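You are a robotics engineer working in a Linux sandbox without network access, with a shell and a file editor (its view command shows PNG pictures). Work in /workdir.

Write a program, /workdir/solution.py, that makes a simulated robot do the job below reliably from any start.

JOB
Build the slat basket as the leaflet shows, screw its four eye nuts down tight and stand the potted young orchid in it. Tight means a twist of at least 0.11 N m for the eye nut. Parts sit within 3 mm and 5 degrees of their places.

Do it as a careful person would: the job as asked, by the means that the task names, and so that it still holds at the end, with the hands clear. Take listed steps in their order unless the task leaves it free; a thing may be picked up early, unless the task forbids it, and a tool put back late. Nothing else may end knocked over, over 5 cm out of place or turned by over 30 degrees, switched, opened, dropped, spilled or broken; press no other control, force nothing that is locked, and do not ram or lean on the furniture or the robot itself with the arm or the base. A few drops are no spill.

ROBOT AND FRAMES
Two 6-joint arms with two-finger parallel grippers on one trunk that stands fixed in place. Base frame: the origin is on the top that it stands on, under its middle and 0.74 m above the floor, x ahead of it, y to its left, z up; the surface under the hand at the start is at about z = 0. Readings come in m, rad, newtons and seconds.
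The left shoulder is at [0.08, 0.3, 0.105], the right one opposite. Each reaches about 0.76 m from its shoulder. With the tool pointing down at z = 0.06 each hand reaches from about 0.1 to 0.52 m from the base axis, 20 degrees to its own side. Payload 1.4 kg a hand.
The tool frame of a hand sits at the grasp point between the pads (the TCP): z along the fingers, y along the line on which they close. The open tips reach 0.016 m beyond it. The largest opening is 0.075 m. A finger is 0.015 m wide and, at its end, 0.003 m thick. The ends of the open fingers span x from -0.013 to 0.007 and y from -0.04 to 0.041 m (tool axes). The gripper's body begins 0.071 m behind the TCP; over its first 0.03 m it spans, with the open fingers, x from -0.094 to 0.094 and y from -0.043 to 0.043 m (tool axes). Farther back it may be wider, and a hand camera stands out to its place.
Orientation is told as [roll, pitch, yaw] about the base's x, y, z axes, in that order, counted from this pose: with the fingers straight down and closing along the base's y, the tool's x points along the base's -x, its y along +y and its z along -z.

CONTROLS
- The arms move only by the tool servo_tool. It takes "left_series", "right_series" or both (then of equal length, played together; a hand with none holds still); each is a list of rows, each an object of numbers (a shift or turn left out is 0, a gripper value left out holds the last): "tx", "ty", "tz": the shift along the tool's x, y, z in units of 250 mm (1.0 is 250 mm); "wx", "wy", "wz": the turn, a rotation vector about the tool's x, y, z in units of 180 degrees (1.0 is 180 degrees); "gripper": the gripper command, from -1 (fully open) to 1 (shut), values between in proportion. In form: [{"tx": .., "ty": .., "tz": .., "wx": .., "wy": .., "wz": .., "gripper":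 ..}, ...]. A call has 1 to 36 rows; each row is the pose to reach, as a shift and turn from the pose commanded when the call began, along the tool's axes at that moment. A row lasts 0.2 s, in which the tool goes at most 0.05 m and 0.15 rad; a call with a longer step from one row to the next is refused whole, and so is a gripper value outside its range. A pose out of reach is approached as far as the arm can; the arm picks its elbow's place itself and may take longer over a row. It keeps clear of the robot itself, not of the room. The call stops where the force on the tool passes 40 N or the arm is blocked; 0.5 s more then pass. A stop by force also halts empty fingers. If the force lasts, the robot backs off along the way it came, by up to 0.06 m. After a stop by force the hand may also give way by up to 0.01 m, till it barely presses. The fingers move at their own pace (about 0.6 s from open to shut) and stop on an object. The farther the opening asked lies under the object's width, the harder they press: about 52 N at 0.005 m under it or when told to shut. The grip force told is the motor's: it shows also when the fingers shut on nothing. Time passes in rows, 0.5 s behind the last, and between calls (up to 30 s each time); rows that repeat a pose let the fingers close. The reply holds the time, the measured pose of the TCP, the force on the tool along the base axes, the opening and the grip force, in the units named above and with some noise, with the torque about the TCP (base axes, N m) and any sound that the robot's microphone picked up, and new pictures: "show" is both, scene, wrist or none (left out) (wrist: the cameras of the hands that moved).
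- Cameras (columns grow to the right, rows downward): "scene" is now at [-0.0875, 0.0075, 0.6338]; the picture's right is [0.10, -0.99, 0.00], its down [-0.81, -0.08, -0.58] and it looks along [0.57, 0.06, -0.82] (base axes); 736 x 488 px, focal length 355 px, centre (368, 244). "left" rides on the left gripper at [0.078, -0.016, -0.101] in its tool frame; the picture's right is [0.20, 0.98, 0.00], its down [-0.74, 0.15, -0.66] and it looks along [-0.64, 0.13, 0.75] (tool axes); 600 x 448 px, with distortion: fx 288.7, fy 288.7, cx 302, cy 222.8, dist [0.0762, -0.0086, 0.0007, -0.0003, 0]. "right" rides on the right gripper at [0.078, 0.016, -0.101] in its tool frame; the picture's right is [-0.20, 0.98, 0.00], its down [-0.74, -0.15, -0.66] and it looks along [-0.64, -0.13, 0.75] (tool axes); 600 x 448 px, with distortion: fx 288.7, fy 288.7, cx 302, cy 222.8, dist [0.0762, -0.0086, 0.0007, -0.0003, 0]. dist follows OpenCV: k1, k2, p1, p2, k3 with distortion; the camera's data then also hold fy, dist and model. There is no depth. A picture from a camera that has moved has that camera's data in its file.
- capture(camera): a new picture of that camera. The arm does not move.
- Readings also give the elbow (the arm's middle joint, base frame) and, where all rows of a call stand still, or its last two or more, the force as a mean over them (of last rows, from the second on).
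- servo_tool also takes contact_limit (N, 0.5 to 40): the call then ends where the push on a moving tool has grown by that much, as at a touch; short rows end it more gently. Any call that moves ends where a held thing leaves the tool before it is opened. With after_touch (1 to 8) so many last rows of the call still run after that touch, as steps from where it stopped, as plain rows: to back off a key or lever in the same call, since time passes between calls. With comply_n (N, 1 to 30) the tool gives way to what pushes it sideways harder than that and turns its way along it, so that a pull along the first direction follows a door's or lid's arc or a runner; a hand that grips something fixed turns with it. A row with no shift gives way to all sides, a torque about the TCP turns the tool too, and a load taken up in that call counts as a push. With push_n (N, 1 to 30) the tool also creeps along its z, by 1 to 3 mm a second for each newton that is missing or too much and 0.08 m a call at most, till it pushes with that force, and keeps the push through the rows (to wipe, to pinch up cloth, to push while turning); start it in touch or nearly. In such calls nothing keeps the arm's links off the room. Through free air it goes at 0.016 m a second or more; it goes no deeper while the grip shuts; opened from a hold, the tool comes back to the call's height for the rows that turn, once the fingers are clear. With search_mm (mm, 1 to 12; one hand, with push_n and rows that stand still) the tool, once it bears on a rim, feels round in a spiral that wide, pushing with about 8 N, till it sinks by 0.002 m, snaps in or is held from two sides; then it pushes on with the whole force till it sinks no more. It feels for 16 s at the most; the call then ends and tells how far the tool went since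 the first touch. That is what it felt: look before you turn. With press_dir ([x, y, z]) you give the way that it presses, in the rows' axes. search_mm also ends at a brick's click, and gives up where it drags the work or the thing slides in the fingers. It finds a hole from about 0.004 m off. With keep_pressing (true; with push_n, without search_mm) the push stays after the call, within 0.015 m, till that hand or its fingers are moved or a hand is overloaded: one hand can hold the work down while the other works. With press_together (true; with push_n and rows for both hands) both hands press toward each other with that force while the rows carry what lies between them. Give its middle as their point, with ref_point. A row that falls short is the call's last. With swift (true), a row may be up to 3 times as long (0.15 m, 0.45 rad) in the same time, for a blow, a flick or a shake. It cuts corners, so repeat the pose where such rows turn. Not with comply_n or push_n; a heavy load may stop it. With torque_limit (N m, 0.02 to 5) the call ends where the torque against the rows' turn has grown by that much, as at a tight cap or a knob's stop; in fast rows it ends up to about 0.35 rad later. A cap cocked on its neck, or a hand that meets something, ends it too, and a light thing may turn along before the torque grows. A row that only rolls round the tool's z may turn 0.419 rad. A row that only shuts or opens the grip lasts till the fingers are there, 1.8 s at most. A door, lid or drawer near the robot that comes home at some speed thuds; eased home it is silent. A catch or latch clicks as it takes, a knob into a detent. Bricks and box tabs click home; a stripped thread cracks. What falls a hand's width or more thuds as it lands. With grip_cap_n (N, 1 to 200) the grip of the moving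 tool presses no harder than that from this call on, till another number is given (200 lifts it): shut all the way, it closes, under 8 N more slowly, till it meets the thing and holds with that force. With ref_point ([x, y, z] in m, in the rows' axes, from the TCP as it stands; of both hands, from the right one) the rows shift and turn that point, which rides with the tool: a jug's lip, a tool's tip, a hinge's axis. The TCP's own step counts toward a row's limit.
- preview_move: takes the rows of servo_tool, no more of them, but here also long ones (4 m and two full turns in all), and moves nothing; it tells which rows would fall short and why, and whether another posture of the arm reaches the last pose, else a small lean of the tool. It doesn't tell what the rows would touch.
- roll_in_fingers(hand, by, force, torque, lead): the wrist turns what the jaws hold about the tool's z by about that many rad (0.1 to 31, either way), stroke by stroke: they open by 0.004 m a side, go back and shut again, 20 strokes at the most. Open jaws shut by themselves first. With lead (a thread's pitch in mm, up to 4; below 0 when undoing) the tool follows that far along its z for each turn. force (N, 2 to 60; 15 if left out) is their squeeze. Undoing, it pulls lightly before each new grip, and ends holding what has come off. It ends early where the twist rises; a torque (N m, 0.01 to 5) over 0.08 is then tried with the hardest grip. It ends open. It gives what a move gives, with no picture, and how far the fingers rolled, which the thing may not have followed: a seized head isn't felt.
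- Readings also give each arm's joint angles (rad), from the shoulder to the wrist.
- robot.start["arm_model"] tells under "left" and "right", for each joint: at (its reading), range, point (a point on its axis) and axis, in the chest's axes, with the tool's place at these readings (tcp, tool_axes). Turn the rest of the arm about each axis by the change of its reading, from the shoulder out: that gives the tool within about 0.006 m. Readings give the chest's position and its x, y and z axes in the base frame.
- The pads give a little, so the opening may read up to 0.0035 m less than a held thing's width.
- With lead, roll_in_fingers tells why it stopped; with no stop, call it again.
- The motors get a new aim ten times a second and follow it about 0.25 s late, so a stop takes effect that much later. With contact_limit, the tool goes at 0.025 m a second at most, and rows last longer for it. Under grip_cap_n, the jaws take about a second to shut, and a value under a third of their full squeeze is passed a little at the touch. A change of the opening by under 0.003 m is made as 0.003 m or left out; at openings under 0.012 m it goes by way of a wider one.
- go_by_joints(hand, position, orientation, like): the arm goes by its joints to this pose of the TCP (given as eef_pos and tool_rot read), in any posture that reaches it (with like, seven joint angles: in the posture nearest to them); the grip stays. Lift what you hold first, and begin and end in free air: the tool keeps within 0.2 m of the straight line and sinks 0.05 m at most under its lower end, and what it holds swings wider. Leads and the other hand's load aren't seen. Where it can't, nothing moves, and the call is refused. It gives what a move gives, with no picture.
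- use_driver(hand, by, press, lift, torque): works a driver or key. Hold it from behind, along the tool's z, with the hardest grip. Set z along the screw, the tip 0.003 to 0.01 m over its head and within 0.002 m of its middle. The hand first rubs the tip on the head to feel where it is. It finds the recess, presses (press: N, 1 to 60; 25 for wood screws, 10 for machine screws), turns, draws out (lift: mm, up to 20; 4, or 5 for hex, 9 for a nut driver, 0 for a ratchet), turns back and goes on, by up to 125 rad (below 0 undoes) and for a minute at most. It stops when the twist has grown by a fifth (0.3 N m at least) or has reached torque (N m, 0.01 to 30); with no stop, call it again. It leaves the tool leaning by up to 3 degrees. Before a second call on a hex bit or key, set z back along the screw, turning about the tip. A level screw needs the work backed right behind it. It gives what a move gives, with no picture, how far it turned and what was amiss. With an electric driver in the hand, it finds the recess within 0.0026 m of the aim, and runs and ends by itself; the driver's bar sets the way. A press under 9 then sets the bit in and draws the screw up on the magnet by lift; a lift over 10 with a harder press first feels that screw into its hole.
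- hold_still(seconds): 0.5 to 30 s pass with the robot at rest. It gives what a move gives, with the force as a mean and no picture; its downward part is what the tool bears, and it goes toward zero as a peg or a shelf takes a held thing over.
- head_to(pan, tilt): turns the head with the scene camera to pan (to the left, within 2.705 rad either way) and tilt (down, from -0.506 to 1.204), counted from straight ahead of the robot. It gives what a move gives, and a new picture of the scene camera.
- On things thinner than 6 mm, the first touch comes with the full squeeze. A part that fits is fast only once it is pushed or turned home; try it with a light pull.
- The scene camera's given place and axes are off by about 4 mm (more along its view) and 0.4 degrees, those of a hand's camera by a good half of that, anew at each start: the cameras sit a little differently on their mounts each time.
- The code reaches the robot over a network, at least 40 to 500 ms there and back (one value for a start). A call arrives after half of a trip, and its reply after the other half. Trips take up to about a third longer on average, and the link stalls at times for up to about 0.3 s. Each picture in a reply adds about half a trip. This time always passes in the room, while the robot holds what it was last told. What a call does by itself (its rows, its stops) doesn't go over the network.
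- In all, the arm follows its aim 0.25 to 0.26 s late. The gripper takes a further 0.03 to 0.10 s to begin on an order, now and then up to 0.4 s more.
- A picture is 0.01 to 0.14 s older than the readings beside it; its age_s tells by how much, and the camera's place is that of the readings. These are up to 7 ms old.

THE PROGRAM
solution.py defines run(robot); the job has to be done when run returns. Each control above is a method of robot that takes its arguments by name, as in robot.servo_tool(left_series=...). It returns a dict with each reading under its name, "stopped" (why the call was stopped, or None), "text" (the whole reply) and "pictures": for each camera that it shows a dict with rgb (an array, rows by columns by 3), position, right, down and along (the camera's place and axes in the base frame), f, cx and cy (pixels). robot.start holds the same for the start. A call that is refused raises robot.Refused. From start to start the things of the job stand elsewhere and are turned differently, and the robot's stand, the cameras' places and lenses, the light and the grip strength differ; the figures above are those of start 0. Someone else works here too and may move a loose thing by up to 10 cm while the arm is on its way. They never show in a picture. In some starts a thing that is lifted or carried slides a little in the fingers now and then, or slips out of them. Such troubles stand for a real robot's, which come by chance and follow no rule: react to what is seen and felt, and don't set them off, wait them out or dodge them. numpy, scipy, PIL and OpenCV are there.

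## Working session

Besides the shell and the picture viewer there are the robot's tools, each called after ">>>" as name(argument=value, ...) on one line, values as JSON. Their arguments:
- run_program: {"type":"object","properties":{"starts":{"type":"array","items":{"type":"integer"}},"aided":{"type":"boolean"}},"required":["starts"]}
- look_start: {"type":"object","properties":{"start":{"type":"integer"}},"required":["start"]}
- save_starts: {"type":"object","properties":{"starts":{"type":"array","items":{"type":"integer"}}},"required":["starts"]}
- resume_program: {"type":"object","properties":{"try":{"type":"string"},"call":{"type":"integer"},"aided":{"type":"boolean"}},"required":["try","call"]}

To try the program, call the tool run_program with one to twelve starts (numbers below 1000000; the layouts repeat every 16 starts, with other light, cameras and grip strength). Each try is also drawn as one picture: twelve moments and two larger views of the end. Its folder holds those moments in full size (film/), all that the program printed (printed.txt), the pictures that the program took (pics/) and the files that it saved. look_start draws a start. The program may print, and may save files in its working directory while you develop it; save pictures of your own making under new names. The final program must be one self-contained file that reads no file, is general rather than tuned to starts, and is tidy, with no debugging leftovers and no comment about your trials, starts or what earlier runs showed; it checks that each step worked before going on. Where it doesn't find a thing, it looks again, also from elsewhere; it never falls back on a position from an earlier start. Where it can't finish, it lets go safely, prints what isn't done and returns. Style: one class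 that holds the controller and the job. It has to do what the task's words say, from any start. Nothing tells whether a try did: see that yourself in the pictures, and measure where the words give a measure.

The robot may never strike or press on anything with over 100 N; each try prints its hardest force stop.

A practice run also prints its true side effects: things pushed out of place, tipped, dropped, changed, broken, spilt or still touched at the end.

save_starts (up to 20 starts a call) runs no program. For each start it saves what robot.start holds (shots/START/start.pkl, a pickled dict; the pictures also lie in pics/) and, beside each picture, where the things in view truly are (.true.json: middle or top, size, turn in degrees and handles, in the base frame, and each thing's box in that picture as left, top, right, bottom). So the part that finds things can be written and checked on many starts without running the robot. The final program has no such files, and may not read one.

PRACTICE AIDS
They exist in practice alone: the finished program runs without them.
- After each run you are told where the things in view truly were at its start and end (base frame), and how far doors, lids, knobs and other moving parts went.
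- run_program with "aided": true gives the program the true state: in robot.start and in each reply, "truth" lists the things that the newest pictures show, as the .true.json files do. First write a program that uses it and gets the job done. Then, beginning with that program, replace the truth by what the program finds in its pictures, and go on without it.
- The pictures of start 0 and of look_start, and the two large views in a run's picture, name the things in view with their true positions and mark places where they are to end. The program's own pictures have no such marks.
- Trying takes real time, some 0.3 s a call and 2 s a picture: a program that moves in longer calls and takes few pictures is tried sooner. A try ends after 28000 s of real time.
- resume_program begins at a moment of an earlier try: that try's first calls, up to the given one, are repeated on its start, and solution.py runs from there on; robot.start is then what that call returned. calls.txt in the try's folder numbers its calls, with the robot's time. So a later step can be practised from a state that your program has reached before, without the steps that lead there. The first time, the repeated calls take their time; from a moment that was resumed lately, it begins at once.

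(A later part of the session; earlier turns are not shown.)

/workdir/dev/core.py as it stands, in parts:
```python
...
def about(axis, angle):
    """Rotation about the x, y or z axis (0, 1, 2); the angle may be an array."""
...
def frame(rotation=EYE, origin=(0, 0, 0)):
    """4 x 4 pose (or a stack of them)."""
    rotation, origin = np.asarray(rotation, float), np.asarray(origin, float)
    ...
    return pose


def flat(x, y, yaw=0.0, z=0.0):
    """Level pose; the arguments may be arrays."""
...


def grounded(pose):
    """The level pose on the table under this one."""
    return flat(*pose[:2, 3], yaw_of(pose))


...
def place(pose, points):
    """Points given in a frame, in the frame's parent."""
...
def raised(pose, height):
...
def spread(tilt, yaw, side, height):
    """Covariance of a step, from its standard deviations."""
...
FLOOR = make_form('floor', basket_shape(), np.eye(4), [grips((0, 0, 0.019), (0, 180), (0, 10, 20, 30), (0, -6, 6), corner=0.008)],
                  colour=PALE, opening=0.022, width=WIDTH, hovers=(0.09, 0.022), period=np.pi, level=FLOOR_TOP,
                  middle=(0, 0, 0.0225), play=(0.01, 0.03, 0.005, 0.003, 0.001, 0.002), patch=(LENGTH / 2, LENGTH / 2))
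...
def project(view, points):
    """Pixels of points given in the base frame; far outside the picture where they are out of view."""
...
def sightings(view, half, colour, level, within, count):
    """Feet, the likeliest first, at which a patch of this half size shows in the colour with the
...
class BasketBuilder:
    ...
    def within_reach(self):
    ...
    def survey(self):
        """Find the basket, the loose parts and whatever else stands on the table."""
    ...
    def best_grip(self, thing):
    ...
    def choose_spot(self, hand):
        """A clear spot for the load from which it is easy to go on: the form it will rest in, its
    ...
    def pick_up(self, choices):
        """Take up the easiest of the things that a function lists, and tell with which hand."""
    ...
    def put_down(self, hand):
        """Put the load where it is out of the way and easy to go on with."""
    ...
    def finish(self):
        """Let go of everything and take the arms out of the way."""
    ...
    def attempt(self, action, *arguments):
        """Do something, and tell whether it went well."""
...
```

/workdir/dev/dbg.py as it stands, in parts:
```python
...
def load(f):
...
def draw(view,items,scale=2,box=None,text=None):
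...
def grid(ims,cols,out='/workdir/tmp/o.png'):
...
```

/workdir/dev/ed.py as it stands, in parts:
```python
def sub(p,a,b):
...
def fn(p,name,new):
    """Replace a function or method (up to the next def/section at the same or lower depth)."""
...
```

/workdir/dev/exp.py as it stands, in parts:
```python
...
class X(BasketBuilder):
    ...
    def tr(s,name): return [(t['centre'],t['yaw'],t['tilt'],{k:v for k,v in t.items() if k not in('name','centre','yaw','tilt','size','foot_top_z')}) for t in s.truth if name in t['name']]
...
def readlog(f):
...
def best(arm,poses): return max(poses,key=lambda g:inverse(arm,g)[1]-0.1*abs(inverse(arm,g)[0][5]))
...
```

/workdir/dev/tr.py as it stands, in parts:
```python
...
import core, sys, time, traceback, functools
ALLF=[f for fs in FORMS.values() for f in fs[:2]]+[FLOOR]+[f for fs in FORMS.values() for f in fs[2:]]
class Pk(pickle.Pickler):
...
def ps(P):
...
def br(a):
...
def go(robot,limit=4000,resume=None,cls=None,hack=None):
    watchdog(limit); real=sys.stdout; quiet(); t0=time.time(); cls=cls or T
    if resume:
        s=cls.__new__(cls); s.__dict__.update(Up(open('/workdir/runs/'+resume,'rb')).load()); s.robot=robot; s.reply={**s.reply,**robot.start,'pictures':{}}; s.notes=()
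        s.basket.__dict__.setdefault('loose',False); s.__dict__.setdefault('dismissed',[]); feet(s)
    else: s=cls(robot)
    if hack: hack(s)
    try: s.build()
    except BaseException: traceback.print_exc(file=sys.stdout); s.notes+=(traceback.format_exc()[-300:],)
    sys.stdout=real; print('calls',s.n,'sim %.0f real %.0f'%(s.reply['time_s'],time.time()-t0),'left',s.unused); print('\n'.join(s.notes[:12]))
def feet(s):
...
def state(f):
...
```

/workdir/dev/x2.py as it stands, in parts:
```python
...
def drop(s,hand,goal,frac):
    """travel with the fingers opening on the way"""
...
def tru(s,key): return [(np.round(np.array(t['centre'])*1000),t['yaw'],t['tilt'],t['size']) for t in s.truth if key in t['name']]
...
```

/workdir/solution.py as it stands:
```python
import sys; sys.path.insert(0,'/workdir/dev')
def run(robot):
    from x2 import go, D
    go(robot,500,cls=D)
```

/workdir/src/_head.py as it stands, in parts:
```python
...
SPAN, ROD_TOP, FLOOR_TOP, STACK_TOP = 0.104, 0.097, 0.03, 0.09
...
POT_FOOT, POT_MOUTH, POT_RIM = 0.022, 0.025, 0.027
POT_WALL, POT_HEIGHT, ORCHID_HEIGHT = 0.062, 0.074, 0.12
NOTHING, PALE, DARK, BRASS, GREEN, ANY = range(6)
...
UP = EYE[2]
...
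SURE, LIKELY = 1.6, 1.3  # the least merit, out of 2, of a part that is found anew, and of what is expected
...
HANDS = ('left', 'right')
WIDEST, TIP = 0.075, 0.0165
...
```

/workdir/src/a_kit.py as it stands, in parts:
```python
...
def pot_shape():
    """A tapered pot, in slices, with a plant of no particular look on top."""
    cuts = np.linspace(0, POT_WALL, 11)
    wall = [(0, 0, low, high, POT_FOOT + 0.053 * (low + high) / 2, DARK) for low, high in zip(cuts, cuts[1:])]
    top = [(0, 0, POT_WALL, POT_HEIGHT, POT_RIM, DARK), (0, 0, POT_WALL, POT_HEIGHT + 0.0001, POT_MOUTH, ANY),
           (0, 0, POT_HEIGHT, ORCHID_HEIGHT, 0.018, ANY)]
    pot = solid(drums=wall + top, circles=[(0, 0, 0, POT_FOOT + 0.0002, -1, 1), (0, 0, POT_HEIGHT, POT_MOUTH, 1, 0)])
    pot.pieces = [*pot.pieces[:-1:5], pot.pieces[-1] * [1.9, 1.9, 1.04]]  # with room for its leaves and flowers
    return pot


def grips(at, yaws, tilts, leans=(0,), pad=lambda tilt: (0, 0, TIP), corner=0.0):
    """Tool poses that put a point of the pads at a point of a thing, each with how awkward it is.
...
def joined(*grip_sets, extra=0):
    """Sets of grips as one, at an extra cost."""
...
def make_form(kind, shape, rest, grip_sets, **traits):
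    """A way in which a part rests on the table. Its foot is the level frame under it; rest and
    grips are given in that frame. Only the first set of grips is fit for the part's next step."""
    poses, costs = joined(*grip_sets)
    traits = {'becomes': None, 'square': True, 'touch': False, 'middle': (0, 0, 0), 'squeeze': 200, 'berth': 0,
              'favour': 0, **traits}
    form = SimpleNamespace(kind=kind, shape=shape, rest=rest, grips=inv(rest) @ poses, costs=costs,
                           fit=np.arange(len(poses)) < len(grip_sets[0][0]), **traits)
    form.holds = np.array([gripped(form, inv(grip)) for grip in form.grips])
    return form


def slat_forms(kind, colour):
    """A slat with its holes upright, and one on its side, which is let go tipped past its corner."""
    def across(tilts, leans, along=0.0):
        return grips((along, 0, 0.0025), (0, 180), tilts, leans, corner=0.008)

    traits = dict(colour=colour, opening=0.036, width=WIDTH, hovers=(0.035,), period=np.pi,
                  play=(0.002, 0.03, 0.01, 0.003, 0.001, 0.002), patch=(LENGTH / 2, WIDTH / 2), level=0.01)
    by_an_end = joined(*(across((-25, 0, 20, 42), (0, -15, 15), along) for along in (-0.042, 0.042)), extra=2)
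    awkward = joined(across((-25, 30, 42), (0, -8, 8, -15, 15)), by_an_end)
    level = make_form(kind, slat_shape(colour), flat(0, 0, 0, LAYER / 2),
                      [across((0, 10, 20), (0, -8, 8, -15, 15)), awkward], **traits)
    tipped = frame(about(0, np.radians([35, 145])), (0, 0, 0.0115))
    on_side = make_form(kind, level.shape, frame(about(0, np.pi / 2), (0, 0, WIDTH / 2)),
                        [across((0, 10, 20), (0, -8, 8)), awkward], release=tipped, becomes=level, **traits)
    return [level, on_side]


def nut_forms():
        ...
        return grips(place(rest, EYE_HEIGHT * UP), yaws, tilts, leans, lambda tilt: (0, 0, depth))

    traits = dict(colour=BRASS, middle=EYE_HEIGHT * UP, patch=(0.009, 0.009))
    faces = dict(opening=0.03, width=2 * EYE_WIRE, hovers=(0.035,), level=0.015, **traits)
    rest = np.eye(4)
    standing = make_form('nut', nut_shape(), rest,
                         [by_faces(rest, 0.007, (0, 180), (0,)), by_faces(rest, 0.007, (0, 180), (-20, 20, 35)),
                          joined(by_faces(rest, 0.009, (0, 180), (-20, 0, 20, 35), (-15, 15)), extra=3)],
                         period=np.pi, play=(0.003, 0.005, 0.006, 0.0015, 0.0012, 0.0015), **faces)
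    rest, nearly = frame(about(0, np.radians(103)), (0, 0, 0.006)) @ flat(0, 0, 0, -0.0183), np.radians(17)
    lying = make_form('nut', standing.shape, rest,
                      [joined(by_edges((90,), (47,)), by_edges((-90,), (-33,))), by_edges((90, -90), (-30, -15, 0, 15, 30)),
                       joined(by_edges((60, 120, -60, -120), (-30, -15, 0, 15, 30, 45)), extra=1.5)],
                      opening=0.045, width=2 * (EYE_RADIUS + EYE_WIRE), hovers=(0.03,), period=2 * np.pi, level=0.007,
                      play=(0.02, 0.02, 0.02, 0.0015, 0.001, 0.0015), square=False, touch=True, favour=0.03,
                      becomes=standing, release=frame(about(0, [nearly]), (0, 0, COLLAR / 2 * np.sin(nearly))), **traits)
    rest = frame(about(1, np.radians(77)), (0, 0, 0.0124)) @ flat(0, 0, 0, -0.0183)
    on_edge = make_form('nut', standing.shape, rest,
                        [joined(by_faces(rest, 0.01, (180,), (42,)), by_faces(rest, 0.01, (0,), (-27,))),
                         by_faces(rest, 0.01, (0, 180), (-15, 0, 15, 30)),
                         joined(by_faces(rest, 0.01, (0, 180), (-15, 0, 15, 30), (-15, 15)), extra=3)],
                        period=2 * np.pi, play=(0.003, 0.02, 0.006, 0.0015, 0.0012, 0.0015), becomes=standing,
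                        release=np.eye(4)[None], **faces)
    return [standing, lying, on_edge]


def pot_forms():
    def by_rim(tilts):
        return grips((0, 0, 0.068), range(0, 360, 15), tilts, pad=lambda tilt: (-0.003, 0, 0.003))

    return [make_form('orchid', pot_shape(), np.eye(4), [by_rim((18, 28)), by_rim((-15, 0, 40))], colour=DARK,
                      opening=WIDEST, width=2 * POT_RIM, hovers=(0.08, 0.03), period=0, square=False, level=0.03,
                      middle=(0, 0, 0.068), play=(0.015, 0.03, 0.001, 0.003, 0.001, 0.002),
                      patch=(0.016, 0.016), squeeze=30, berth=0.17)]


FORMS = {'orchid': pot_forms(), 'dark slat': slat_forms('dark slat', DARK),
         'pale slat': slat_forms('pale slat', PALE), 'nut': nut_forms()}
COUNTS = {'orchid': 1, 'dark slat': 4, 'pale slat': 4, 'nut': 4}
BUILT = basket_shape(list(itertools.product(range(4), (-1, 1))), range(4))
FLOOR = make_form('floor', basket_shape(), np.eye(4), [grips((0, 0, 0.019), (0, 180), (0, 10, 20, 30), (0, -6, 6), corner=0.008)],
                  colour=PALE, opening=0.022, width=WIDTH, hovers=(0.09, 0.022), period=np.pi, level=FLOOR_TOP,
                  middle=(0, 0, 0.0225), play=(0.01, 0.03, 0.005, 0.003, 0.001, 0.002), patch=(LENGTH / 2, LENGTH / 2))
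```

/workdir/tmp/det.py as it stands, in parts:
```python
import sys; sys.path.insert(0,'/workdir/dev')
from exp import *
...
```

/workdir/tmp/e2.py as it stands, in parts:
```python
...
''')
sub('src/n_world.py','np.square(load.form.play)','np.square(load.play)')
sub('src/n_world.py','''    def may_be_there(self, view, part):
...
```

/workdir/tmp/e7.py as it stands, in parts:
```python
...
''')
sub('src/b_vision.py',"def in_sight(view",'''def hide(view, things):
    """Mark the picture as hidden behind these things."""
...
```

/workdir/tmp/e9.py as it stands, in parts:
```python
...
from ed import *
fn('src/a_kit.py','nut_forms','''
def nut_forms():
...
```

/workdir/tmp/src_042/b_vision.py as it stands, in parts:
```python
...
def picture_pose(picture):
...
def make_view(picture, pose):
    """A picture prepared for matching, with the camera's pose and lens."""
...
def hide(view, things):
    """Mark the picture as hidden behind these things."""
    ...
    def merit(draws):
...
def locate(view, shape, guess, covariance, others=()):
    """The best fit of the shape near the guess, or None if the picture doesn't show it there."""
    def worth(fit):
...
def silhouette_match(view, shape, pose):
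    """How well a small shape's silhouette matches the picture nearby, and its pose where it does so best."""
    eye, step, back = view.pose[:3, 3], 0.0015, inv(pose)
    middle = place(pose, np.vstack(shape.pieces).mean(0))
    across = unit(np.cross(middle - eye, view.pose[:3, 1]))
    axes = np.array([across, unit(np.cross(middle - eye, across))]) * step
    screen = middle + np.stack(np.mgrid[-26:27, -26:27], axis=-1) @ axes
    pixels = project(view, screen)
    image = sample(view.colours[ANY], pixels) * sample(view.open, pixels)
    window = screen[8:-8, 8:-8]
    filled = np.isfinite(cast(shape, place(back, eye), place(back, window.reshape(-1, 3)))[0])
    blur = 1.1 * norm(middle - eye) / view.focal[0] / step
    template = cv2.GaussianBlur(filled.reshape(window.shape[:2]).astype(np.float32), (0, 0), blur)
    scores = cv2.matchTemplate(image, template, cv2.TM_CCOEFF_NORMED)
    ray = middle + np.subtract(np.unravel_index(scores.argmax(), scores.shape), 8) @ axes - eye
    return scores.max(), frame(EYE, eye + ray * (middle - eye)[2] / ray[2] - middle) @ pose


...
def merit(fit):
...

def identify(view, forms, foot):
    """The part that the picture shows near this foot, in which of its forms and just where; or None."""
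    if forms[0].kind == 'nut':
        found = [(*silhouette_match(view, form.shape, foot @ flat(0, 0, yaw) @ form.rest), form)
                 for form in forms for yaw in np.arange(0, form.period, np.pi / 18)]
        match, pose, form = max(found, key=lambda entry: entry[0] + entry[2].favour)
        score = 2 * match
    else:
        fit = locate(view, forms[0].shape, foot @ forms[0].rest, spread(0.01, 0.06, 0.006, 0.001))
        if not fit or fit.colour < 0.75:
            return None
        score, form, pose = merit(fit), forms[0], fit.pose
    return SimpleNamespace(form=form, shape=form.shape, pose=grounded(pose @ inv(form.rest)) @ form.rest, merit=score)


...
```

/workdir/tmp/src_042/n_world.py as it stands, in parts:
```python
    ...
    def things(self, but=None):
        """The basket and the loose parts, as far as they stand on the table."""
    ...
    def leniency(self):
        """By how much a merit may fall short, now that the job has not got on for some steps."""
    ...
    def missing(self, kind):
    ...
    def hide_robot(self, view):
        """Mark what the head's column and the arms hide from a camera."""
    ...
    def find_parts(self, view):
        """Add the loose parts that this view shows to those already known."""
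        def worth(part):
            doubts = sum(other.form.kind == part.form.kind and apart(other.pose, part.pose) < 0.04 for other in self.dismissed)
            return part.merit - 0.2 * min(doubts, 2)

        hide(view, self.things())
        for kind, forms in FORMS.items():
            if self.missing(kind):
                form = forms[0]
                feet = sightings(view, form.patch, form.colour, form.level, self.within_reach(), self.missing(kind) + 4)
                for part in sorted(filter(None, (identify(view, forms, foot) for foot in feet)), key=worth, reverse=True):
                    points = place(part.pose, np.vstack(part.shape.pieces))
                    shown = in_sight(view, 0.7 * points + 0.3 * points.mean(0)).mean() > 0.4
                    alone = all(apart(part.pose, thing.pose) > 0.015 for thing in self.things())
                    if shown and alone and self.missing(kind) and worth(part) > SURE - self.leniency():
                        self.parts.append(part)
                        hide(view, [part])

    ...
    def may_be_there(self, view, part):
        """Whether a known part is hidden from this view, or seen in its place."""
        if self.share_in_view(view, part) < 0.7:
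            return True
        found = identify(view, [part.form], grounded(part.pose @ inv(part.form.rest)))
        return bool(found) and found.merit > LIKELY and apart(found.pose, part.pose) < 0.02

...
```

```bash
cd /workdir; cat > tmp/e.py <<'E'
import sys; sys.path.insert(0,'/workdir/dev')
from ed import *
K='src/a_kit.py'
sub(K,"'favour': 0, **traits}","'yaws': (0,), 'favour': 0, **traits}")
sub(K,"hovers=(0.035,), period=np.pi,\n                  play=(0.002","hovers=(0.035,),\n                  play=(0.002")
sub(K,"[across((0, 10, 20), (0, -8, 8, -15, 15)), awkward], **traits)","[across((0, 10, 20), (0, -8, 8, -15, 15)), awkward], favour=0.3, **traits)")
sub(K,"period=np.pi, play=(0.003, 0.005","yaws=range(0, 180, 10), play=(0.003, 0.005")
sub(K,"hovers=(0.03,), period=2 * np.pi, level=0.007","hovers=(0.03,), yaws=range(0, 360, 10), level=0.007")
sub(K,"period=2 * np.pi, play=(0.003, 0.02, 0.006","yaws=range(0, 360, 10), play=(0.003, 0.02, 0.006")
sub(K,"hovers=(0.09, 0.022), period=np.pi, level","hovers=(0.09, 0.022), level")
sub(K,"[1.9, 1.9, 1.04]","[1.8, 1.8, 1.04]")
fn(K,'pot_forms','''
def pot_forms():
    """A standing pot, and one that has fallen over, which is gripped aslant so that it can be stood up."""
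    def by_rim(rest, yaws, tilts):
        return grips(place(rest, rim), yaws, tilts, pad=lambda tilt: (-0.003, 0, 0.003))

    rim = (POT_WALL + POT_HEIGHT) / 2 * UP
    traits = dict(colour=DARK, opening=WIDEST, width=2 * POT_RIM, square=False, level=0.03, middle=rim,
                  patch=(0.016, 0.016), squeeze=30, berth=0.17)
    rest, yaws = np.eye(4), range(0, 360, 15)
    standing = make_form('orchid', pot_shape(), rest, [by_rim(rest, yaws, (18, 28)), by_rim(rest, yaws, (-15, 0, 40))],
                         hovers=(0.08, 0.03), play=(0.015, 0.03, 0.001, 0.003, 0.001, 0.002), favour=0.1, **traits)
    rest = frame(about(1, np.radians(85.4)), (0, 0, 0.025)) @ flat(0, 0, np.pi / 8, -0.038)
    lying = make_form('orchid', standing.shape, rest,
                      [joined(by_rim(rest, (180,), (30, 42)), by_rim(rest, (0,), (-30,))), by_rim(rest, (0, 180), (-15, 0, 15, 30)),
                       joined(by_rim(rest, (-20, 20, 160, 200), (-15, 0, 15, 30)), extra=2)],
                      hovers=(0.06,), play=(0.02, 0.08, 0.02, 0.003, 0.001, 0.003), yaws=range(0, 360, 20),
                      becomes=standing, release=np.eye(4)[None], **traits)
    return [standing, lying]
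''')
fn('src/b_vision.py','identify','''
def identify(view, forms, foot, others=()):
    """The part that the picture most likely shows near this foot: in which of its forms, just where, and with what merit."""
    def matched(form, yaw):
        pose = foot @ flat(0, 0, np.radians(yaw)) @ form.rest
        if form.kind == 'nut':
            score, pose = silhouette_match(view, form.shape, pose)
        else:
            fit = locate(view, form.shape, pose, spread(0.01, 0.07, 0.006, 0.001), others)
            score, pose = (merit(fit), fit.pose) if fit and fit.colour > 0.75 else (0, pose)
        pose = raised(grounded(pose @ inv(form.rest)), foot[2, 3]) @ form.rest
        return SimpleNamespace(form=form, shape=form.shape, pose=pose, merit=score)

    return max((matched(form, yaw) for form in forms for yaw in form.yaws), key=lambda part: part.merit + part.form.favour)
''')
sub('src/b_vision.py','return scores.max(), frame(','return 2 * scores.max(), frame(')
sub('src/b_vision.py','''"""How well a small shape's silhouette matches the picture nearby, and its pose where it does so best."""''','''"""The merit with which a small shape's silhouette matches the picture nearby, and its pose where it does so best."""''')
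sub(K,"touch=True, favour=0.03","touch=True, favour=0.06")
N='src/n_world.py'
sub(N,'''        hide(view, self.things())
        for kind, forms in FORMS.items():
''','''        if self.missing('orchid') and not self.unused['nut']:  # it may stand in the basket, but askew
            pot = identify(view, FORMS['orchid'][:1], raised(self.basket.pose, FLOOR_TOP), [(self.basket.shape, self.basket.pose)])
            self.parts += [pot] * bool(worth(pot) > SURE - self.leniency())
        hide(view, self.things())
        for kind, forms in FORMS.items():
''')
sub(N,"sorted(filter(None, (identify(view, forms, foot) for foot in feet)), key=worth","sorted((identify(view, forms, foot) for foot in feet), key=worth")
sub(N,"return bool(found) and found.merit > LIKELY and","return found.merit > LIKELY and")
E
python3 tmp/e.py; python3 dev/build.py; cat tmp/det.py | head -50
cat > tmp/lp.py <<'E'
import sys,glob; sys.path.insert(0,'/workdir/dev')
from tr import *
for d in sorted(glob.glob('/workdir/runs/043*')):
    L=readlog(d+'/log.pkl'); s=state(sorted(glob.glob(d+'/st*.pkl'))[-1]); pic=load(sorted(glob.glob(d+'/pics/*scene.png'))[-1])
    v=make_view(pic,picture_pose(pic)); s.hide_robot(v); s.parts=[p for p in s.parts if p.form.kind!='orchid']; t0=time.time()
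    s.parts=[p for p in s.parts if s.may_be_there(v,p)]; s.find_parts(v)
    t=[t for e in L for t in e[3].get('truth') or [] if 'orchid' in t['name']][-1]
    print(d[-7:],[(br(p),(place(p.pose,0.06*UP)*1000).round(),round(p.merit,2)) for p in s.parts if p.form.kind=='orchid'],t['centre'],t['yaw'],'%.1fs'%(time.time()-t0),[s.missing(k) for k in COUNTS])
    for h in HANDS: s.arms[h].calibrated=True
    s.chosen_site=flat(0.22,0.0,0.3); s.basket.pose=s.chosen_site if 0 else s.basket.pose
    for p in s.parts:
        if p.form.kind=='orchid': c,h,g=s.best_grip(p); print('   grip',round(c,1),h,g,p.form.fit[g])
E
python3 tmp/lp.py
```

```text
import sys; sys.path.insert(0,'/workdir/dev')
from exp import *
import glob
class Fake:
    def __init__(s,d,n):
        s.start=pickle.load(open('/workdir/shots/%d/start.pkl'%n,'rb')); s.log=readlog(d+'/log.pkl')
def truth(n):
    out={}
    for k in range(n%16,56,16):
        for c in('scene','left','right'):
            for t in json.load(open('/workdir/shots/%d/pics/000_%s.true.json'%(k,c)))['things']: out[(t['name'],round(t['centre'][0],2),round(t['centre'][1],2))]=t
    return list(out.values())
def setup(n):
    d=glob.glob('/workdir/runs/02[567]_start%d'%n)[0]; r=Fake(d,n); s=BasketBuilder(r); s.reply=r.log[2][3]
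    p=s.reply['pictures']['scene']; v=make_view(p,picture_pose(p)); s.hide_robot(v)
    T=truth(n); T+=[t for t in s.reply['truth'] if not any(u['name']==t['name'] and norm(np.subtract(u['centre'],t['centre']))<0.005 for u in T)]
    return s,v,T
if __name__=='__main__':
  ims=[]
  for n in map(int,sys.argv[1:]):
    s,v,T=setup(n); t0=time.time(); doubt=spread(0.007,0.007,0.004,0.004); op=v.open.copy()
    s.basket.pose=s.find_basket(v,doubt); t1=time.time(); s.find_parts(v,doubt); t2=time.time()
    s.fixtures=fixtures(v)
    line=[]
    for th in [s.basket]+s.parts:
        key={'floor':'floor','nut':'eye nut'}.get(th.form.kind,th.form.kind); c=place(th.pose,[0,0,0.0183 if 'nut' in key else 0])
        t=min([t for t in T if key in t['name']],key=lambda t:norm(c[:2]-t['centre'][:2])); e=norm(c[:2]-t['centre'][:2])*1000
        dy=np.degrees(wrap(yaw_of(th.pose)-np.radians(t['yaw']),th.form.period)) if th.form.period else 0
        odd=key!='floor' and FORMS[th.form.kind].index(th.form)!=(1 if 'nut' in key else 0) if key not in('floor',) and len(FORMS[th.form.kind])>1 and 0 else (key!='floor' and th.form is not FORMS[th.form.kind][1 if 'nut' in key else 0])
        line.append('%s%s %.0f/%.0f/%.2f'%('!' if e>15 or abs(dy)>12 or odd else '',key[0] if key!='eye nut' else 'n',e,dy,getattr(th,'merit',0)))
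    print(n,'t %.1f %.1f'%(t1-t0,t2-t1),'missing',[s.missing(k) for k in COUNTS],' | '.join(line))
    v.open=op; ims.append(draw(v,s.others(),scale=1))
    ims.append(cv2.resize(cv2.applyColorMap((np.clip(s.fixtures/0.2,0,1)*255).astype(np.uint8)[::-1,::-1],cv2.COLORMAP_JET),(736,488)))
  grid(ims[:8],2)
_start1 [('orchid~(471.3,-68.2,22.0 y-156 t85)', array([437., -19.,  27.]), np.float64(1.6))] [0.429, -0.025, 0.027] 47.0 18.6s [0, 0, 0, 0]
   grip 14.2 0 9 False
_start2 [('orchid~(323.5,-435.1,22.0 y-122 t85)', array([ 268., -414.,   27.]), np.float64(1.94))] [0.273, -0.424, 0.027] -112.0 17.1s [0, 0, 0, 0]
   grip 13.6 1 8 False
_start3 [('orchid~(236.2,-104.2,22.0 y175 t85)', array([230., -45.,  27.]), np.float64(1.81))] [0.224, -0.044, 0.027] 4.0 16.3s [0, 0, 0, 0]
   grip 7.6 0 0 True
_start4 [('orchid~(309.1,274.4,22.0 y-109 t85)', array([250., 283.,  27.]), np.float64(1.81))] [0.253, 0.281, 0.027] 85.0 17.2s [0, 0, 0, 0]
   grip 17.6 0 20 False
_start5 [] [0.374, -0.213, 0.027] 47.0 15.7s [1, 0, 0, 0]
_start6 [('orchid~(429.0,-367.7,22.0 y69 t85)', array([ 488., -378.,   27.]), np.float64(1.96))] [0.471, -0.375, 0.027] 42.0 16.0s [0, 0, 1, 0]
   grip 13.6 1 6 False
```

```bash
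cd /workdir; cat > tmp/lp2.py <<'E'
import sys,glob; sys.path.insert(0,'/workdir/dev')
from tr import *
ims=[]
for d in ('/workdir/runs/043_start5','/workdir/runs/043_start1'):
    s=state(sorted(glob.glob(d+'/st*.pkl'))[-1]); pic=load(sorted(glob.glob(d+'/pics/*scene.png'))[-1])
    v=make_view(pic,picture_pose(pic)); s.hide_robot(v); s.parts=[p for p in s.parts if p.form.kind!='orchid']
    s.parts=[p for p in s.parts if s.may_be_there(v,p)]; hide(v,s.things()); F=FORMS['orchid']; f=F[0]
    feet=sightings(v,f.patch,f.colour,f.level,s.within_reach(),5)
    R=[identify(v,F,x) for x in feet]
    for x,p in zip(feet,R): print(ps(x),br(p),p.merit)
    p=R[0]; c=project(v,feet[0][:3,3]+0.03*UP); ims.append(draw(v,[(p.shape,p.pose)],scale=6,box=(c[0]-60,c[1]-50,120,100)))
grid(ims,2,'/workdir/tmp/a.png')
E
python3 tmp/lp2.py
```

```text
(420.0,-240.0,0.0 y0 t0) orchid~(426.6,-235.5,22.0 y-102 t85) 1.3894211330646715
(468.0,232.0,0.0 y0 t0) orchid(468.0,232.0,0.0 y0 t0) 0
(332.0,36.0,0.0 y0 t0) orchid(332.0,36.0,0.0 y0 t0) 0
(220.0,384.0,0.0 y0 t0) orchid~(226.6,362.6,22.0 y-133 t85) 1.2779106990743891
(452.0,316.0,0.0 y0 t0) orchid(452.0,316.0,0.0 y0 t0) 0
(368.0,164.0,0.0 y0 t0) orchid(368.0,164.0,0.0 y0 t0) 0
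(424.0,-24.0,0.0 y0 t0) orchid~(469.5,-68.3,22.0 y-157 t85) 1.5813505534286225
(448.0,-56.0,0.0 y0 t0) orchid~(471.3,-68.2,22.0 y-156 t85) 1.6025943604953405
(444.0,180.0,0.0 y0 t0) orchid(444.0,180.0,0.0 y0 t0) 0
(432.0,260.0,0.0 y0 t0) orchid(432.0,260.0,0.0 y0 t0) 0
```

View /workdir/tmp/a.png

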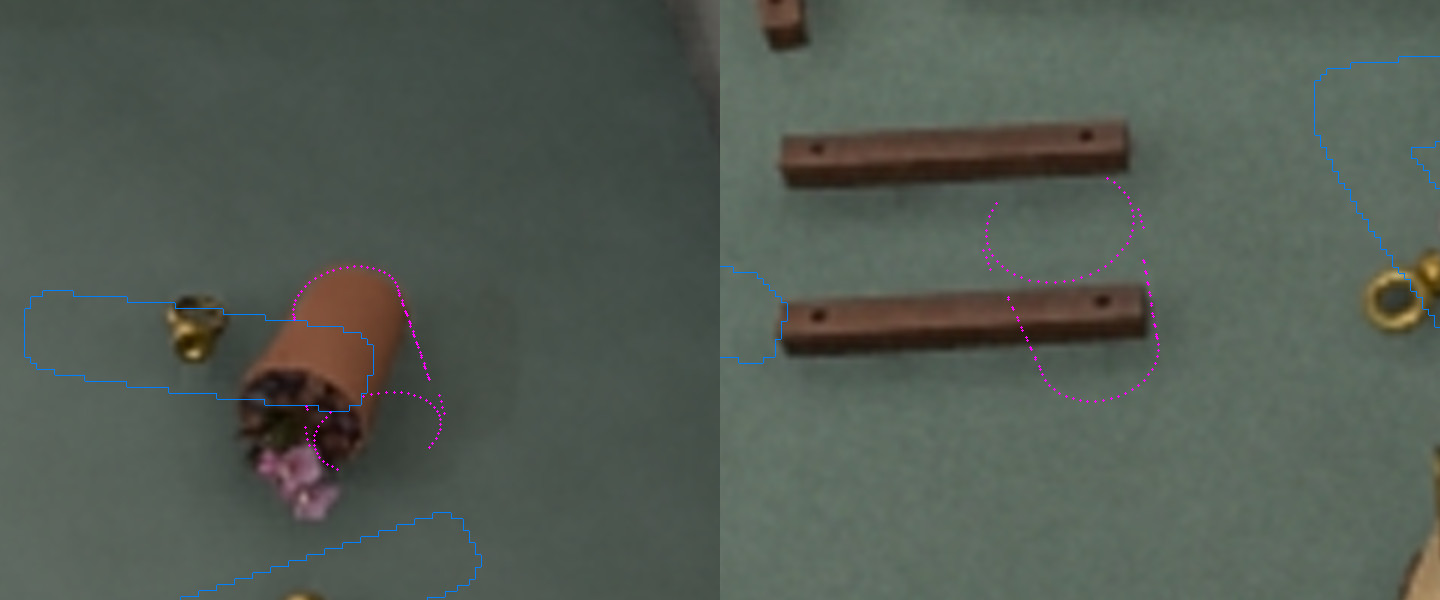

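```bash
cd /workdir; python3 - <<'E'
import sys; sys.path.insert(0,'/workdir/dev')
from ed import *
sub('dev/tr.py',"ALLF=[f for fs in FORMS.values() for f in fs[:2]]+[FLOOR]+[f for fs in FORMS.values() for f in fs[2:]]",
"ALLF=[f for k,fs in FORMS.items() for f in fs[:1 if k=='orchid' else 2]]+[FLOOR]+[f for fs in FORMS.values() for f in fs[2:]]+FORMS['orchid'][1:2]")
E
python3 tmp/lp.py
```

```text
_start1 [('orchid~(470.9,-68.6,22.0 y-156 t85)', array([437., -20.,  27.]), np.float64(1.61))] [0.429, -0.025, 0.027] 47.0 17.7s [0, 0, 1, 0]
   grip 8.1 0 0 True
_start2 [('orchid~(323.5,-435.1,22.0 y-122 t85)', array([ 268., -414.,   27.]), np.float64(1.94))] [0.273, -0.424, 0.027] -112.0 13.3s [0, 0, 0, 0]
   grip 13.6 1 8 False
_start3 [('orchid~(235.9,-104.1,22.0 y175 t85)', array([230., -45.,  27.]), np.float64(1.82))] [0.224, -0.044, 0.027] 4.0 13.0s [0, 0, 0, 0]
   grip 7.6 0 0 True
_start4 [('orchid~(309.6,274.2,22.0 y-110 t85)', array([250., 283.,  27.]), np.float64(1.88))] [0.253, 0.281, 0.027] 85.0 12.4s [0, 0, 0, 0]
   grip 13.1 0 7 False
_start5 [('orchid~(425.0,-240.3,22.0 y-130 t85)', array([ 373., -211.,   27.]), np.float64(1.92))] [0.374, -0.213, 0.027] 47.0 12.2s [0, 0, 0, 0]
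   grip 7.6 1 0 True
_start6 [('orchid~(429.0,-367.7,22.0 y69 t85)', array([ 488., -378.,   27.]), np.float64(1.96))] [0.471, -0.375, 0.027] 42.0 11.5s [0, 0, 0, 0]
   grip 12.6 1 6 False
```

```bash
cd /workdir; cat >> dev/x2.py <<'E'
class R(T):
    def build(s):
        rng=np.random.default_rng(int(1e4*abs(s.robot.start['left_force'][0])+1e4*abs(s.robot.start['left_eef_pos'][1])))
        s.survey(); s.chosen_site=s.basket.pose; pots=lambda:[p for p in s.parts if p.form.kind=='orchid']; fallen=0
        def step():
            nonlocal fallen
            hand=s.pick_up(pots); pot=s.arms[hand].load
            if pot.form.becomes:
                s.put_down(hand); s.notes+=('%d put %s fit=%s true %s'%(s.n,br(pot),pot.grip,[t[:3] for t in tru(s,'orchid')]),); return True
            if fallen>=2: s.put_down(hand); s.notes+=('%d done'%s.n,); return 'end'
            form,foot,rel=s.choose_spot(hand); h=rng.uniform(0.08,0.135)
            drop(s,hand,raised(rel@inv(pot.held),h),rng.uniform(0.7,0.9))
            s.survey(); t=tru(s,'orchid'); s.notes+=('%d drop %s'%(s.n,[x[:3] for x in t]),); fallen+=bool(t and t[0][2]>20); return True
        for k in range(9):
            try:
                if step()=='end': break
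            except Setback: s.attempt(s.empty_hands); s.attempt(s.survey); s.idle+=1
        s.finish()
E
sed -i 's/, D$/, R/; s/cls=D/cls=R/; s/,500,/,700,/' solution.py; cat solution.py; sed -i "s/s.notes\[:12\]/s.notes[:14]/" dev/tr.py
```

```text
import sys; sys.path.insert(0,'/workdir/dev')
def run(robot):
    from x2 import go, R
    go(robot,700,cls=R)
```

>>> run_program(starts=[7,8,9,10,11,12], aided=true)

```text
start 7: the program ran to its end; ended at 298 s after 98 calls; force stops 0; side effects: none; picture: runs/044_start7/film.png
truly, at the start (base frame, m): slat basket floor middle [0.384, 0.014, 0.049], turned 91.0 degrees; dark slat middle [0.16, 0.147, 0.008], turned 131.0 degrees; dark slat middle [0.371, 0.22, 0.008], turned 108.0 degrees; pale slat middle [0.289, -0.379, 0.008], turned 153.0 degrees; pale slat middle [0.296, -0.264, 0.008], turned 31.0 degrees; dark slat middle [0.441, 0.182, 0.008], turned -95.0 degrees; dark slat middle [0.586, 0.301, 0.008], turned 10.0 degrees; pale slat middle [0.408, -0.174, 0.008], turned -91.0 degrees; pale slat middle [0.511, -0.256, 0.008], turned 161.0 degrees; potted young orchid middle [0.16, -0.088, 0.06], turned 144.0 degrees; eye nut middle [0.525, 0.366, 0.006], turned -167.0 degrees; eye nut middle [0.273, -0.071, 0.006], turned 52.0 degrees; eye nut middle [0.355, -0.138, 0.006], turned 133.0 degrees; eye nut middle [0.486, -0.137, 0.006], turned 71.0 degrees; blue mister middle [0.401, 0.462, 0.042], turned -90.0 degrees; blue mister middle [0.453, 0.462, 0.042], turned -90.0 degrees
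truly, at the end (base frame, m): slat basket floor middle [0.384, 0.014, 0.049], turned 91.0 degrees; dark slat middle [0.16, 0.147, 0.008], turned 131.0 degrees; dark slat middle [0.371, 0.22, 0.008], turned 108.0 degrees; pale slat middle [0.289, -0.379, 0.008], turned 153.0 degrees; pale slat middle [0.296, -0.264, 0.008], turned 31.0 degrees; dark slat middle [0.449, 0.157, 0.008], turned -106.0 degrees; dark slat middle [0.586, 0.301, 0.008], turned 10.0 degrees; pale slat middle [0.408, -0.174, 0.008], turned -91.0 degrees; pale slat middle [0.511, -0.256, 0.008], turned 161.0 degrees; potted young orchid middle [0.346, 0.358, 0.06], turned 16.0 degrees; eye nut middle [0.525, 0.366, 0.006], turned -167.0 degrees; eye nut middle [0.273, -0.071, 0.006], turned 52.0 degrees; eye nut middle [0.355, -0.138, 0.006], turned 133.0 degrees; eye nut middle [0.486, -0.137, 0.006], turned 71.0 degrees
calls 98 sim 298 real 480 left {'orchid': 1, 'dark slat': 4, 'pale slat': 4, 'nut': 4}
18 drop [(array([233., 136.,  27.]), -166.0, 85)]
28 put orchid~(289.9,345.0,22.0 y-27 t85) fit=20 true [(array([273., 285.,  27.]), -25.0, 85)]
38 put orchid(316.4,198.9,0.0 y55 t0) fit=2 true [(array([312., 196.,  60.]), 61.0, 0)]
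48 drop [(array([409., 335.,  27.]), -62.0, 85)]
58 put orchid~(238.1,410.3,22.0 y-153 t85) fit=5 true [(array([203., 450.,  26.]), 38.0, 85)]
68 put orchid(357.2,353.7,0.0 y90 t0) fit=2 true [(array([353., 348.,  60.]), -33.0, 0)]
76 take: the orchid is not in the fingers
87 put orchid~(238.1,410.3,22.0 y-153 t85) fit=5 true [(array([200., 450.,  26.]), 42.0, 85)]
97 put orchid(350.2,364.1,0.0 y94 t0) fit=2 true [(array([346., 358.,  60.]), 16.0, 0)]

start 8: the program ran to its end; ended at 300 s after 96 calls; force stops 0; side effects: none; picture: runs/044_start8/film.png
truly, at the start (base frame, m): slat basket floor middle [0.361, 0.132, 0.049], turned -91.0 degrees; dark slat middle [0.166, 0.069, 0.008], turned -163.0 degrees; dark slat middle [0.337, 0.383, 0.008], turned -105.0 degrees; pale slat middle [0.466, -0.025, 0.008], turned -111.0 degrees; pale slat middle [0.216, -0.309, 0.008], turned -84.0 degrees; dark slat middle [0.168, 0.301, 0.008], turned -59.0 degrees; dark slat middle [0.437, 0.4, 0.008], turned 38.0 degrees; pale slat middle [0.588, -0.246, 0.008], turned 160.0 degrees; pale slat middle [0.145, -0.203, 0.008], turned 86.0 degrees; potted young orchid middle [0.38, -0.124, 0.06], turned -48.0 degrees; eye nut middle [0.187, 0.158, 0.006], turned 153.0 degrees; eye nut middle [0.485, 0.275, 0.006], turned 96.0 degrees; eye nut middle [0.387, -0.012, 0.006], turned 128.0 degrees; eye nut middle [0.152, -0.089, 0.006], turned 27.0 degrees; blue mister middle [0.401, 0.512, 0.042], turned -90.0 degrees; blue mister middle [0.453, 0.512, 0.042], turned -90.0 degrees
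truly, at the end (base frame, m): slat basket floor middle [0.361, 0.132, 0.049], turned -91.0 degrees; dark slat middle [0.166, 0.069, 0.008], turned -163.0 degrees; dark slat middle [0.339, 0.382, 0.008], turned -104.0 degrees; pale slat middle [0.466, -0.025, 0.008], turned -111.0 degrees; pale slat middle [0.216, -0.309, 0.008], turned -84.0 degrees; dark slat middle [0.168, 0.301, 0.008], turned -59.0 degrees; dark slat middle [0.437, 0.4, 0.008], turned 38.0 degrees; pale slat middle [0.588, -0.246, 0.008], turned 160.0 degrees; pale slat middle [0.145, -0.203, 0.008], turned 86.0 degrees; potted young orchid middle [0.212, 0.535, 0.06], turned -79.0 degrees; eye nut middle [0.187, 0.158, 0.006], turned 153.0 degrees; eye nut middle [0.485, 0.275, 0.006], turned 96.0 degrees; eye nut middle [0.387, -0.012, 0.006], turned 128.0 degrees; eye nut middle [0.152, -0.089, 0.006], turned 27.0 degrees
calls 96 sim 300 real 476 left {'orchid': 1, 'dark slat': 4, 'pale slat': 4, 'nut': 4}
17 drop [(array([ 287., -178.,   27.]), -7.0, 85)]
28 put orchid(171.3,-7.1,0.0 y165 t0) fit=0 true [(array([172.,  -7.,  60.]), -145.0, 0)]
44 drop [(array([254., -37.,  60.]), -136.0, 0)]
51 take: the orchid is not in the fingers
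63 drop [(array([254., 329.,  27.]), -38.0, 85)]
73 put orchid~(221.0,514.6,22.0 y-102 t85) fit=8 true [(array([164., 523.,  27.]), 47.0, 85)]
84 put orchid(73.0,510.6,0.0 y-172 t0) fit=0 true [(array([ 73., 508.,  60.]), 14.0, 0)]
95 done

start 9: the program ran to its end; ended at 294 s after 80 calls; force stops 0; side effects: none; picture: runs/044_start9/film.png
truly, at the start (base frame, m): slat basket floor middle [0.318, 0.162, 0.049], turned -86.0 degrees; dark slat middle [0.222, 0.396, 0.008], turned -9.0 degrees; dark slat middle [0.222, 0.302, 0.008], turned 159.0 degrees; pale slat middle [0.315, -0.005, 0.008], turned -56.0 degrees; pale slat middle [0.163, 0.153, 0.008], turned 17.0 degrees; dark slat middle [0.463, 0.366, 0.008], turned 82.0 degrees; dark slat middle [0.236, 0.49, 0.008], turned 13.0 degrees; pale slat middle [0.372, 0.312, 0.008], turned -123.0 degrees; pale slat middle [0.14, -0.033, 0.008], turned 156.0 degrees; potted young orchid middle [0.366, -0.266, 0.06], turned -27.0 degrees; eye nut middle [0.455, 0.134, 0.006], turned 154.0 degrees; eye nut middle [0.177, 0.229, 0.006], turned -105.0 degrees; eye nut middle [0.431, -0.125, 0.006], turned -80.0 degrees; eye nut middle [0.172, 0.04, 0.006], turned -5.0 degrees; slat basket leaflet middle [0.597, 0.113, 0.133], turned -91.0 degrees; blue mister middle [0.403, 0.562, 0.042], turned -90.0 degrees
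truly, at the end (base frame, m): slat basket floor middle [0.318, 0.162, 0.049], turned -86.0 degrees; dark slat middle [0.222, 0.396, 0.008], turned -9.0 degrees; dark slat middle [0.222, 0.302, 0.008], turned 159.0 degrees; pale slat middle [0.315, -0.005, 0.008], turned -56.0 degrees; pale slat middle [0.163, 0.153, 0.008], turned 17.0 degrees; dark slat middle [0.463, 0.366, 0.008], turned 82.0 degrees; dark slat middle [0.236, 0.49, 0.008], turned 13.0 degrees; pale slat middle [0.372, 0.312, 0.008], turned -123.0 degrees; pale slat middle [0.145, -0.008, 0.008], turned -174.0 degrees; potted young orchid middle [0.285, -0.073, 0.06], turned -10.0 degrees; eye nut middle [0.455, 0.134, 0.006], turned 154.0 degrees; eye nut middle [0.177, 0.229, 0.006], turned -105.0 degrees; eye nut middle [0.431, -0.125, 0.006], turned -80.0 degrees; eye nut middle [0.172, 0.04, 0.006], turned -5.0 degrees
calls 80 sim 294 real 415 left {'orchid': 1, 'dark slat': 4, 'pale slat': 4, 'nut': 4}
18 drop [(array([ 205., -162.,   27.]), -98.0, 85)]
25 grasp: the arm was stopped on its way
32 grasp: the fingers met something at the orchid
45 put orchid(151.7,-111.3,0.0 y153 t0) fit=0 true [(array([ 159., -102.,   60.]), 159.0, 0)]
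57 drop [(array([195., -83.,  27.]), -100.0, 85)]
66 put orchid(408.6,-17.0,0.0 y-0 t0) fit=0 true [(array([416., -14.,  60.]), -12.0, 0)]
79 done

start 10: the program ran to its end; ended at 198 s after 59 calls; force stops 0; side effects: none; picture: runs/044_start10/film.png
truly, at the start (base frame, m): slat basket floor middle [0.275, -0.061, 0.049], turned 8.0 degrees; dark slat middle [0.384, 0.208, 0.008], turned -98.0 degrees; dark slat middle [0.189, 0.128, 0.008], turned 92.0 degrees; pale slat middle [0.326, -0.306, 0.008], turned -176.0 degrees; pale slat middle [0.209, -0.318, 0.008], turned 94.0 degrees; dark slat middle [0.47, 0.087, 0.008], turned -103.0 degrees; dark slat middle [0.43, -0.059, 0.008], turned 145.0 degrees; pale slat middle [0.435, -0.352, 0.008], turned 87.0 degrees; pale slat middle [0.467, -0.204, 0.008], turned -120.0 degrees; potted young orchid middle [0.379, -0.505, 0.06], turned -162.0 degrees; eye nut middle [0.138, 0.03, 0.006], turned -162.0 degrees; eye nut middle [0.132, 0.177, 0.006], turned -75.0 degrees; eye nut middle [0.289, -0.198, 0.006], turned 94.0 degrees; eye nut middle [0.56, -0.298, 0.006], turned 109.0 degrees; blue mister middle [0.401, 0.362, 0.042], turned -90.0 degrees; blue mister middle [0.453, 0.362, 0.042], turned -90.0 degrees
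truly, at the end (base frame, m): slat basket floor middle [0.275, -0.061, 0.049], turned 8.0 degrees; dark slat middle [0.384, 0.208, 0.008], turned -98.0 degrees; dark slat middle [0.189, 0.128, 0.008], turned 92.0 degrees; pale slat middle [0.326, -0.306, 0.008], turned -176.0 degrees; pale slat middle [0.209, -0.318, 0.008], turned 94.0 degrees; dark slat middle [0.47, 0.087, 0.008], turned -103.0 degrees; dark slat middle [0.43, -0.059, 0.008], turned 145.0 degrees; pale slat middle [0.435, -0.352, 0.008], turned 87.0 degrees; pale slat middle [0.467, -0.204, 0.008], turned -120.0 degrees; potted young orchid middle [0.269, -0.521, 0.06], turned -35.0 degrees; eye nut middle [0.138, 0.03, 0.006], turned -162.0 degrees; eye nut middle [0.132, 0.177, 0.006], turned -75.0 degrees; eye nut middle [0.289, -0.198, 0.006], turned 94.0 degrees; eye nut middle [0.56, -0.298, 0.006], turned 109.0 degrees; blue mister middle [0.401, 0.362, 0.042], turned -90.0 degrees
calls 59 sim 198 real 342 left {'orchid': 1, 'dark slat': 4, 'pale slat': 4, 'nut': 4}
18 drop [(array([ 309., -450.,   27.]), -177.0, 85)]
28 put orchid(363.2,-400.5,0.0 y70 t0) fit=0 true [(array([ 366., -395.,   60.]), 125.0, 0)]
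37 drop [(array([ 320., -390.,   27.]), -175.0, 85)]
48 put orchid(151.8,-512.1,0.0 y-134 t0) fit=0 true [(array([ 155., -507.,   60.]), -144.0, 0)]
58 done

start 11: the program ran to its end; ended at 251 s after 66 calls; force stops 0; side effects: none; picture: runs/044_start11/film.png
truly, at the start (base frame, m): slat basket floor middle [0.351, 0.044, 0.049], turned -92.0 degrees; dark slat middle [0.39, 0.325, 0.008], turned -61.0 degrees; dark slat middle [0.15, 0.296, 0.008], turned 109.0 degrees; pale slat middle [0.153, 0.038, 0.008], turned -22.0 degrees; pale slat middle [0.22, -0.208, 0.008], turned 91.0 degrees; dark slat middle [0.264, 0.32, 0.008], turned 93.0 degrees; dark slat middle [0.289, 0.212, 0.008], turned 171.0 degrees; pale slat middle [0.36, -0.155, 0.008], turned -118.0 degrees; pale slat middle [0.469, -0.269, 0.008], turned 83.0 degrees; potted young orchid middle [0.463, -0.113, 0.06], turned -154.0 degrees; eye nut middle [0.341, 0.156, 0.006], turned 119.0 degrees; eye nut middle [0.169, 0.125, 0.006], turned -35.0 degrees; eye nut middle [0.267, -0.148, 0.006], turned -99.0 degrees; eye nut middle [0.475, 0.107, 0.006], turned -160.0 degrees; blue mister middle [0.401, 0.462, 0.042], turned -90.0 degrees; blue mister middle [0.453, 0.462, 0.042], turned -90.0 degrees
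truly, at the end (base frame, m): slat basket floor middle [0.351, 0.044, 0.049], turned -92.0 degrees; dark slat middle [0.39, 0.325, 0.008], turned -61.0 degrees; dark slat middle [0.15, 0.296, 0.008], turned 109.0 degrees; pale slat middle [0.153, 0.038, 0.008], turned -22.0 degrees; pale slat middle [0.22, -0.208, 0.008], turned 91.0 degrees; dark slat middle [0.264, 0.32, 0.008], turned 93.0 degrees; dark slat middle [0.289, 0.212, 0.008], turned 171.0 degrees; pale slat middle [0.16, -0.172, 0.008], turned -108.0 degrees; pale slat middle [0.469, -0.269, 0.008], turned 83.0 degrees; potted young orchid middle [0.344, -0.308, 0.06], turned 108.0 degrees; eye nut middle [0.341, 0.156, 0.006], turned 119.0 degrees; eye nut middle [0.169, 0.125, 0.006], turned -35.0 degrees; eye nut middle [0.248, -0.146, 0.006], turned -88.0 degrees; eye nut middle [0.475, 0.107, 0.006], turned -160.0 degrees
calls 66 sim 251 real 417 left {'orchid': 1, 'dark slat': 4, 'pale slat': 4, 'nut': 4}
21 drop [(array([ 308., -112.,   28.]), -105.0, 99)]
35 drop [(array([ 306., -113.,   26.]), -120.0, 85)]
44 put orchid~(374.3,-307.7,22.0 y-170 t85) fit=19 true [(array([ 345., -248.,   27.]), -170.0, 85)]
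54 put orchid(346.0,-175.6,0.0 y109 t0) fit=0 true [(array([ 343., -174.,   60.]), 134.0, 0)]
65 done

start 12: the program ran to its end; ended at 295 s after 74 calls; force stops 0; side effects: none; picture: runs/044_start12/film.png
truly, at the start (base frame, m): slat basket floor middle [0.356, 0.05, 0.049], turned -91.0 degrees; dark slat middle [0.224, 0.192, 0.008], turned 55.0 degrees; dark slat middle [0.197, 0.38, 0.008], turned -63.0 degrees; pale slat middle [0.339, -0.157, 0.008], turned -93.0 degrees; pale slat middle [0.485, 0.061, 0.008], turned -62.0 degrees; dark slat middle [0.416, 0.225, 0.008], turned -93.0 degrees; dark slat middle [0.473, 0.35, 0.008], turned 98.0 degrees; pale slat middle [0.246, -0.134, 0.008], turned -22.0 degrees; pale slat middle [0.465, -0.186, 0.008], turned -36.0 degrees; potted young orchid middle [0.269, -0.327, 0.06], turned -32.0 degrees; eye nut middle [0.37, 0.243, 0.006], turned -89.0 degrees; eye nut middle [0.248, 0.047, 0.006], turned -124.0 degrees; eye nut middle [0.272, -0.055, 0.006], turned 171.0 degrees; eye nut middle [0.477, -0.28, 0.006], turned 137.0 degrees; blue mister middle [0.401, 0.462, 0.042], turned -90.0 degrees; blue mister middle [0.453, 0.462, 0.042], turned -90.0 degrees
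truly, at the end (base frame, m): slat basket floor middle [0.356, 0.05, 0.049], turned -91.0 degrees; dark slat middle [0.224, 0.192, 0.008], turned 55.0 degrees; dark slat middle [0.197, 0.38, 0.008], turned -63.0 degrees; pale slat middle [0.339, -0.157, 0.008], turned -93.0 degrees; pale slat middle [0.485, 0.061, 0.008], turned -62.0 degrees; dark slat middle [0.416, 0.225, 0.008], turned -93.0 degrees; dark slat middle [0.473, 0.35, 0.008], turned 98.0 degrees; pale slat middle [0.246, -0.134, 0.008], turned -22.0 degrees; pale slat middle [0.465, -0.186, 0.008], turned -36.0 degrees; potted young orchid middle [0.398, -0.25, 0.06], turned 76.0 degrees; eye nut middle [0.37, 0.243, 0.006], turned -89.0 degrees; eye nut middle [0.248, 0.047, 0.006], turned -124.0 degrees; eye nut middle [0.272, -0.055, 0.006], turned 171.0 degrees
calls 74 sim 295 real 471 left {'orchid': 1, 'dark slat': 4, 'pale slat': 4, 'nut': 4}
15 take: the orchid is not in the fingers
26 drop [(array([ 260., -253.,   27.]), 58.0, 85)]
35 put orchid(370.7,-424.9,0.0 y-63 t0) fit=0 true [(array([ 371., -425.,   60.]), 129.0, 0)]
44 drop [(array([ 401., -328.,   60.]), 141.0, 0)]
53 drop [(array([ 379., -315.,   27.]), 174.0, 85)]
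63 put orchid(264.5,-213.6,0.0 y120 t0) fit=0 true [(array([ 269., -215.,   60.]), 142.0, 0)]
73 done
```

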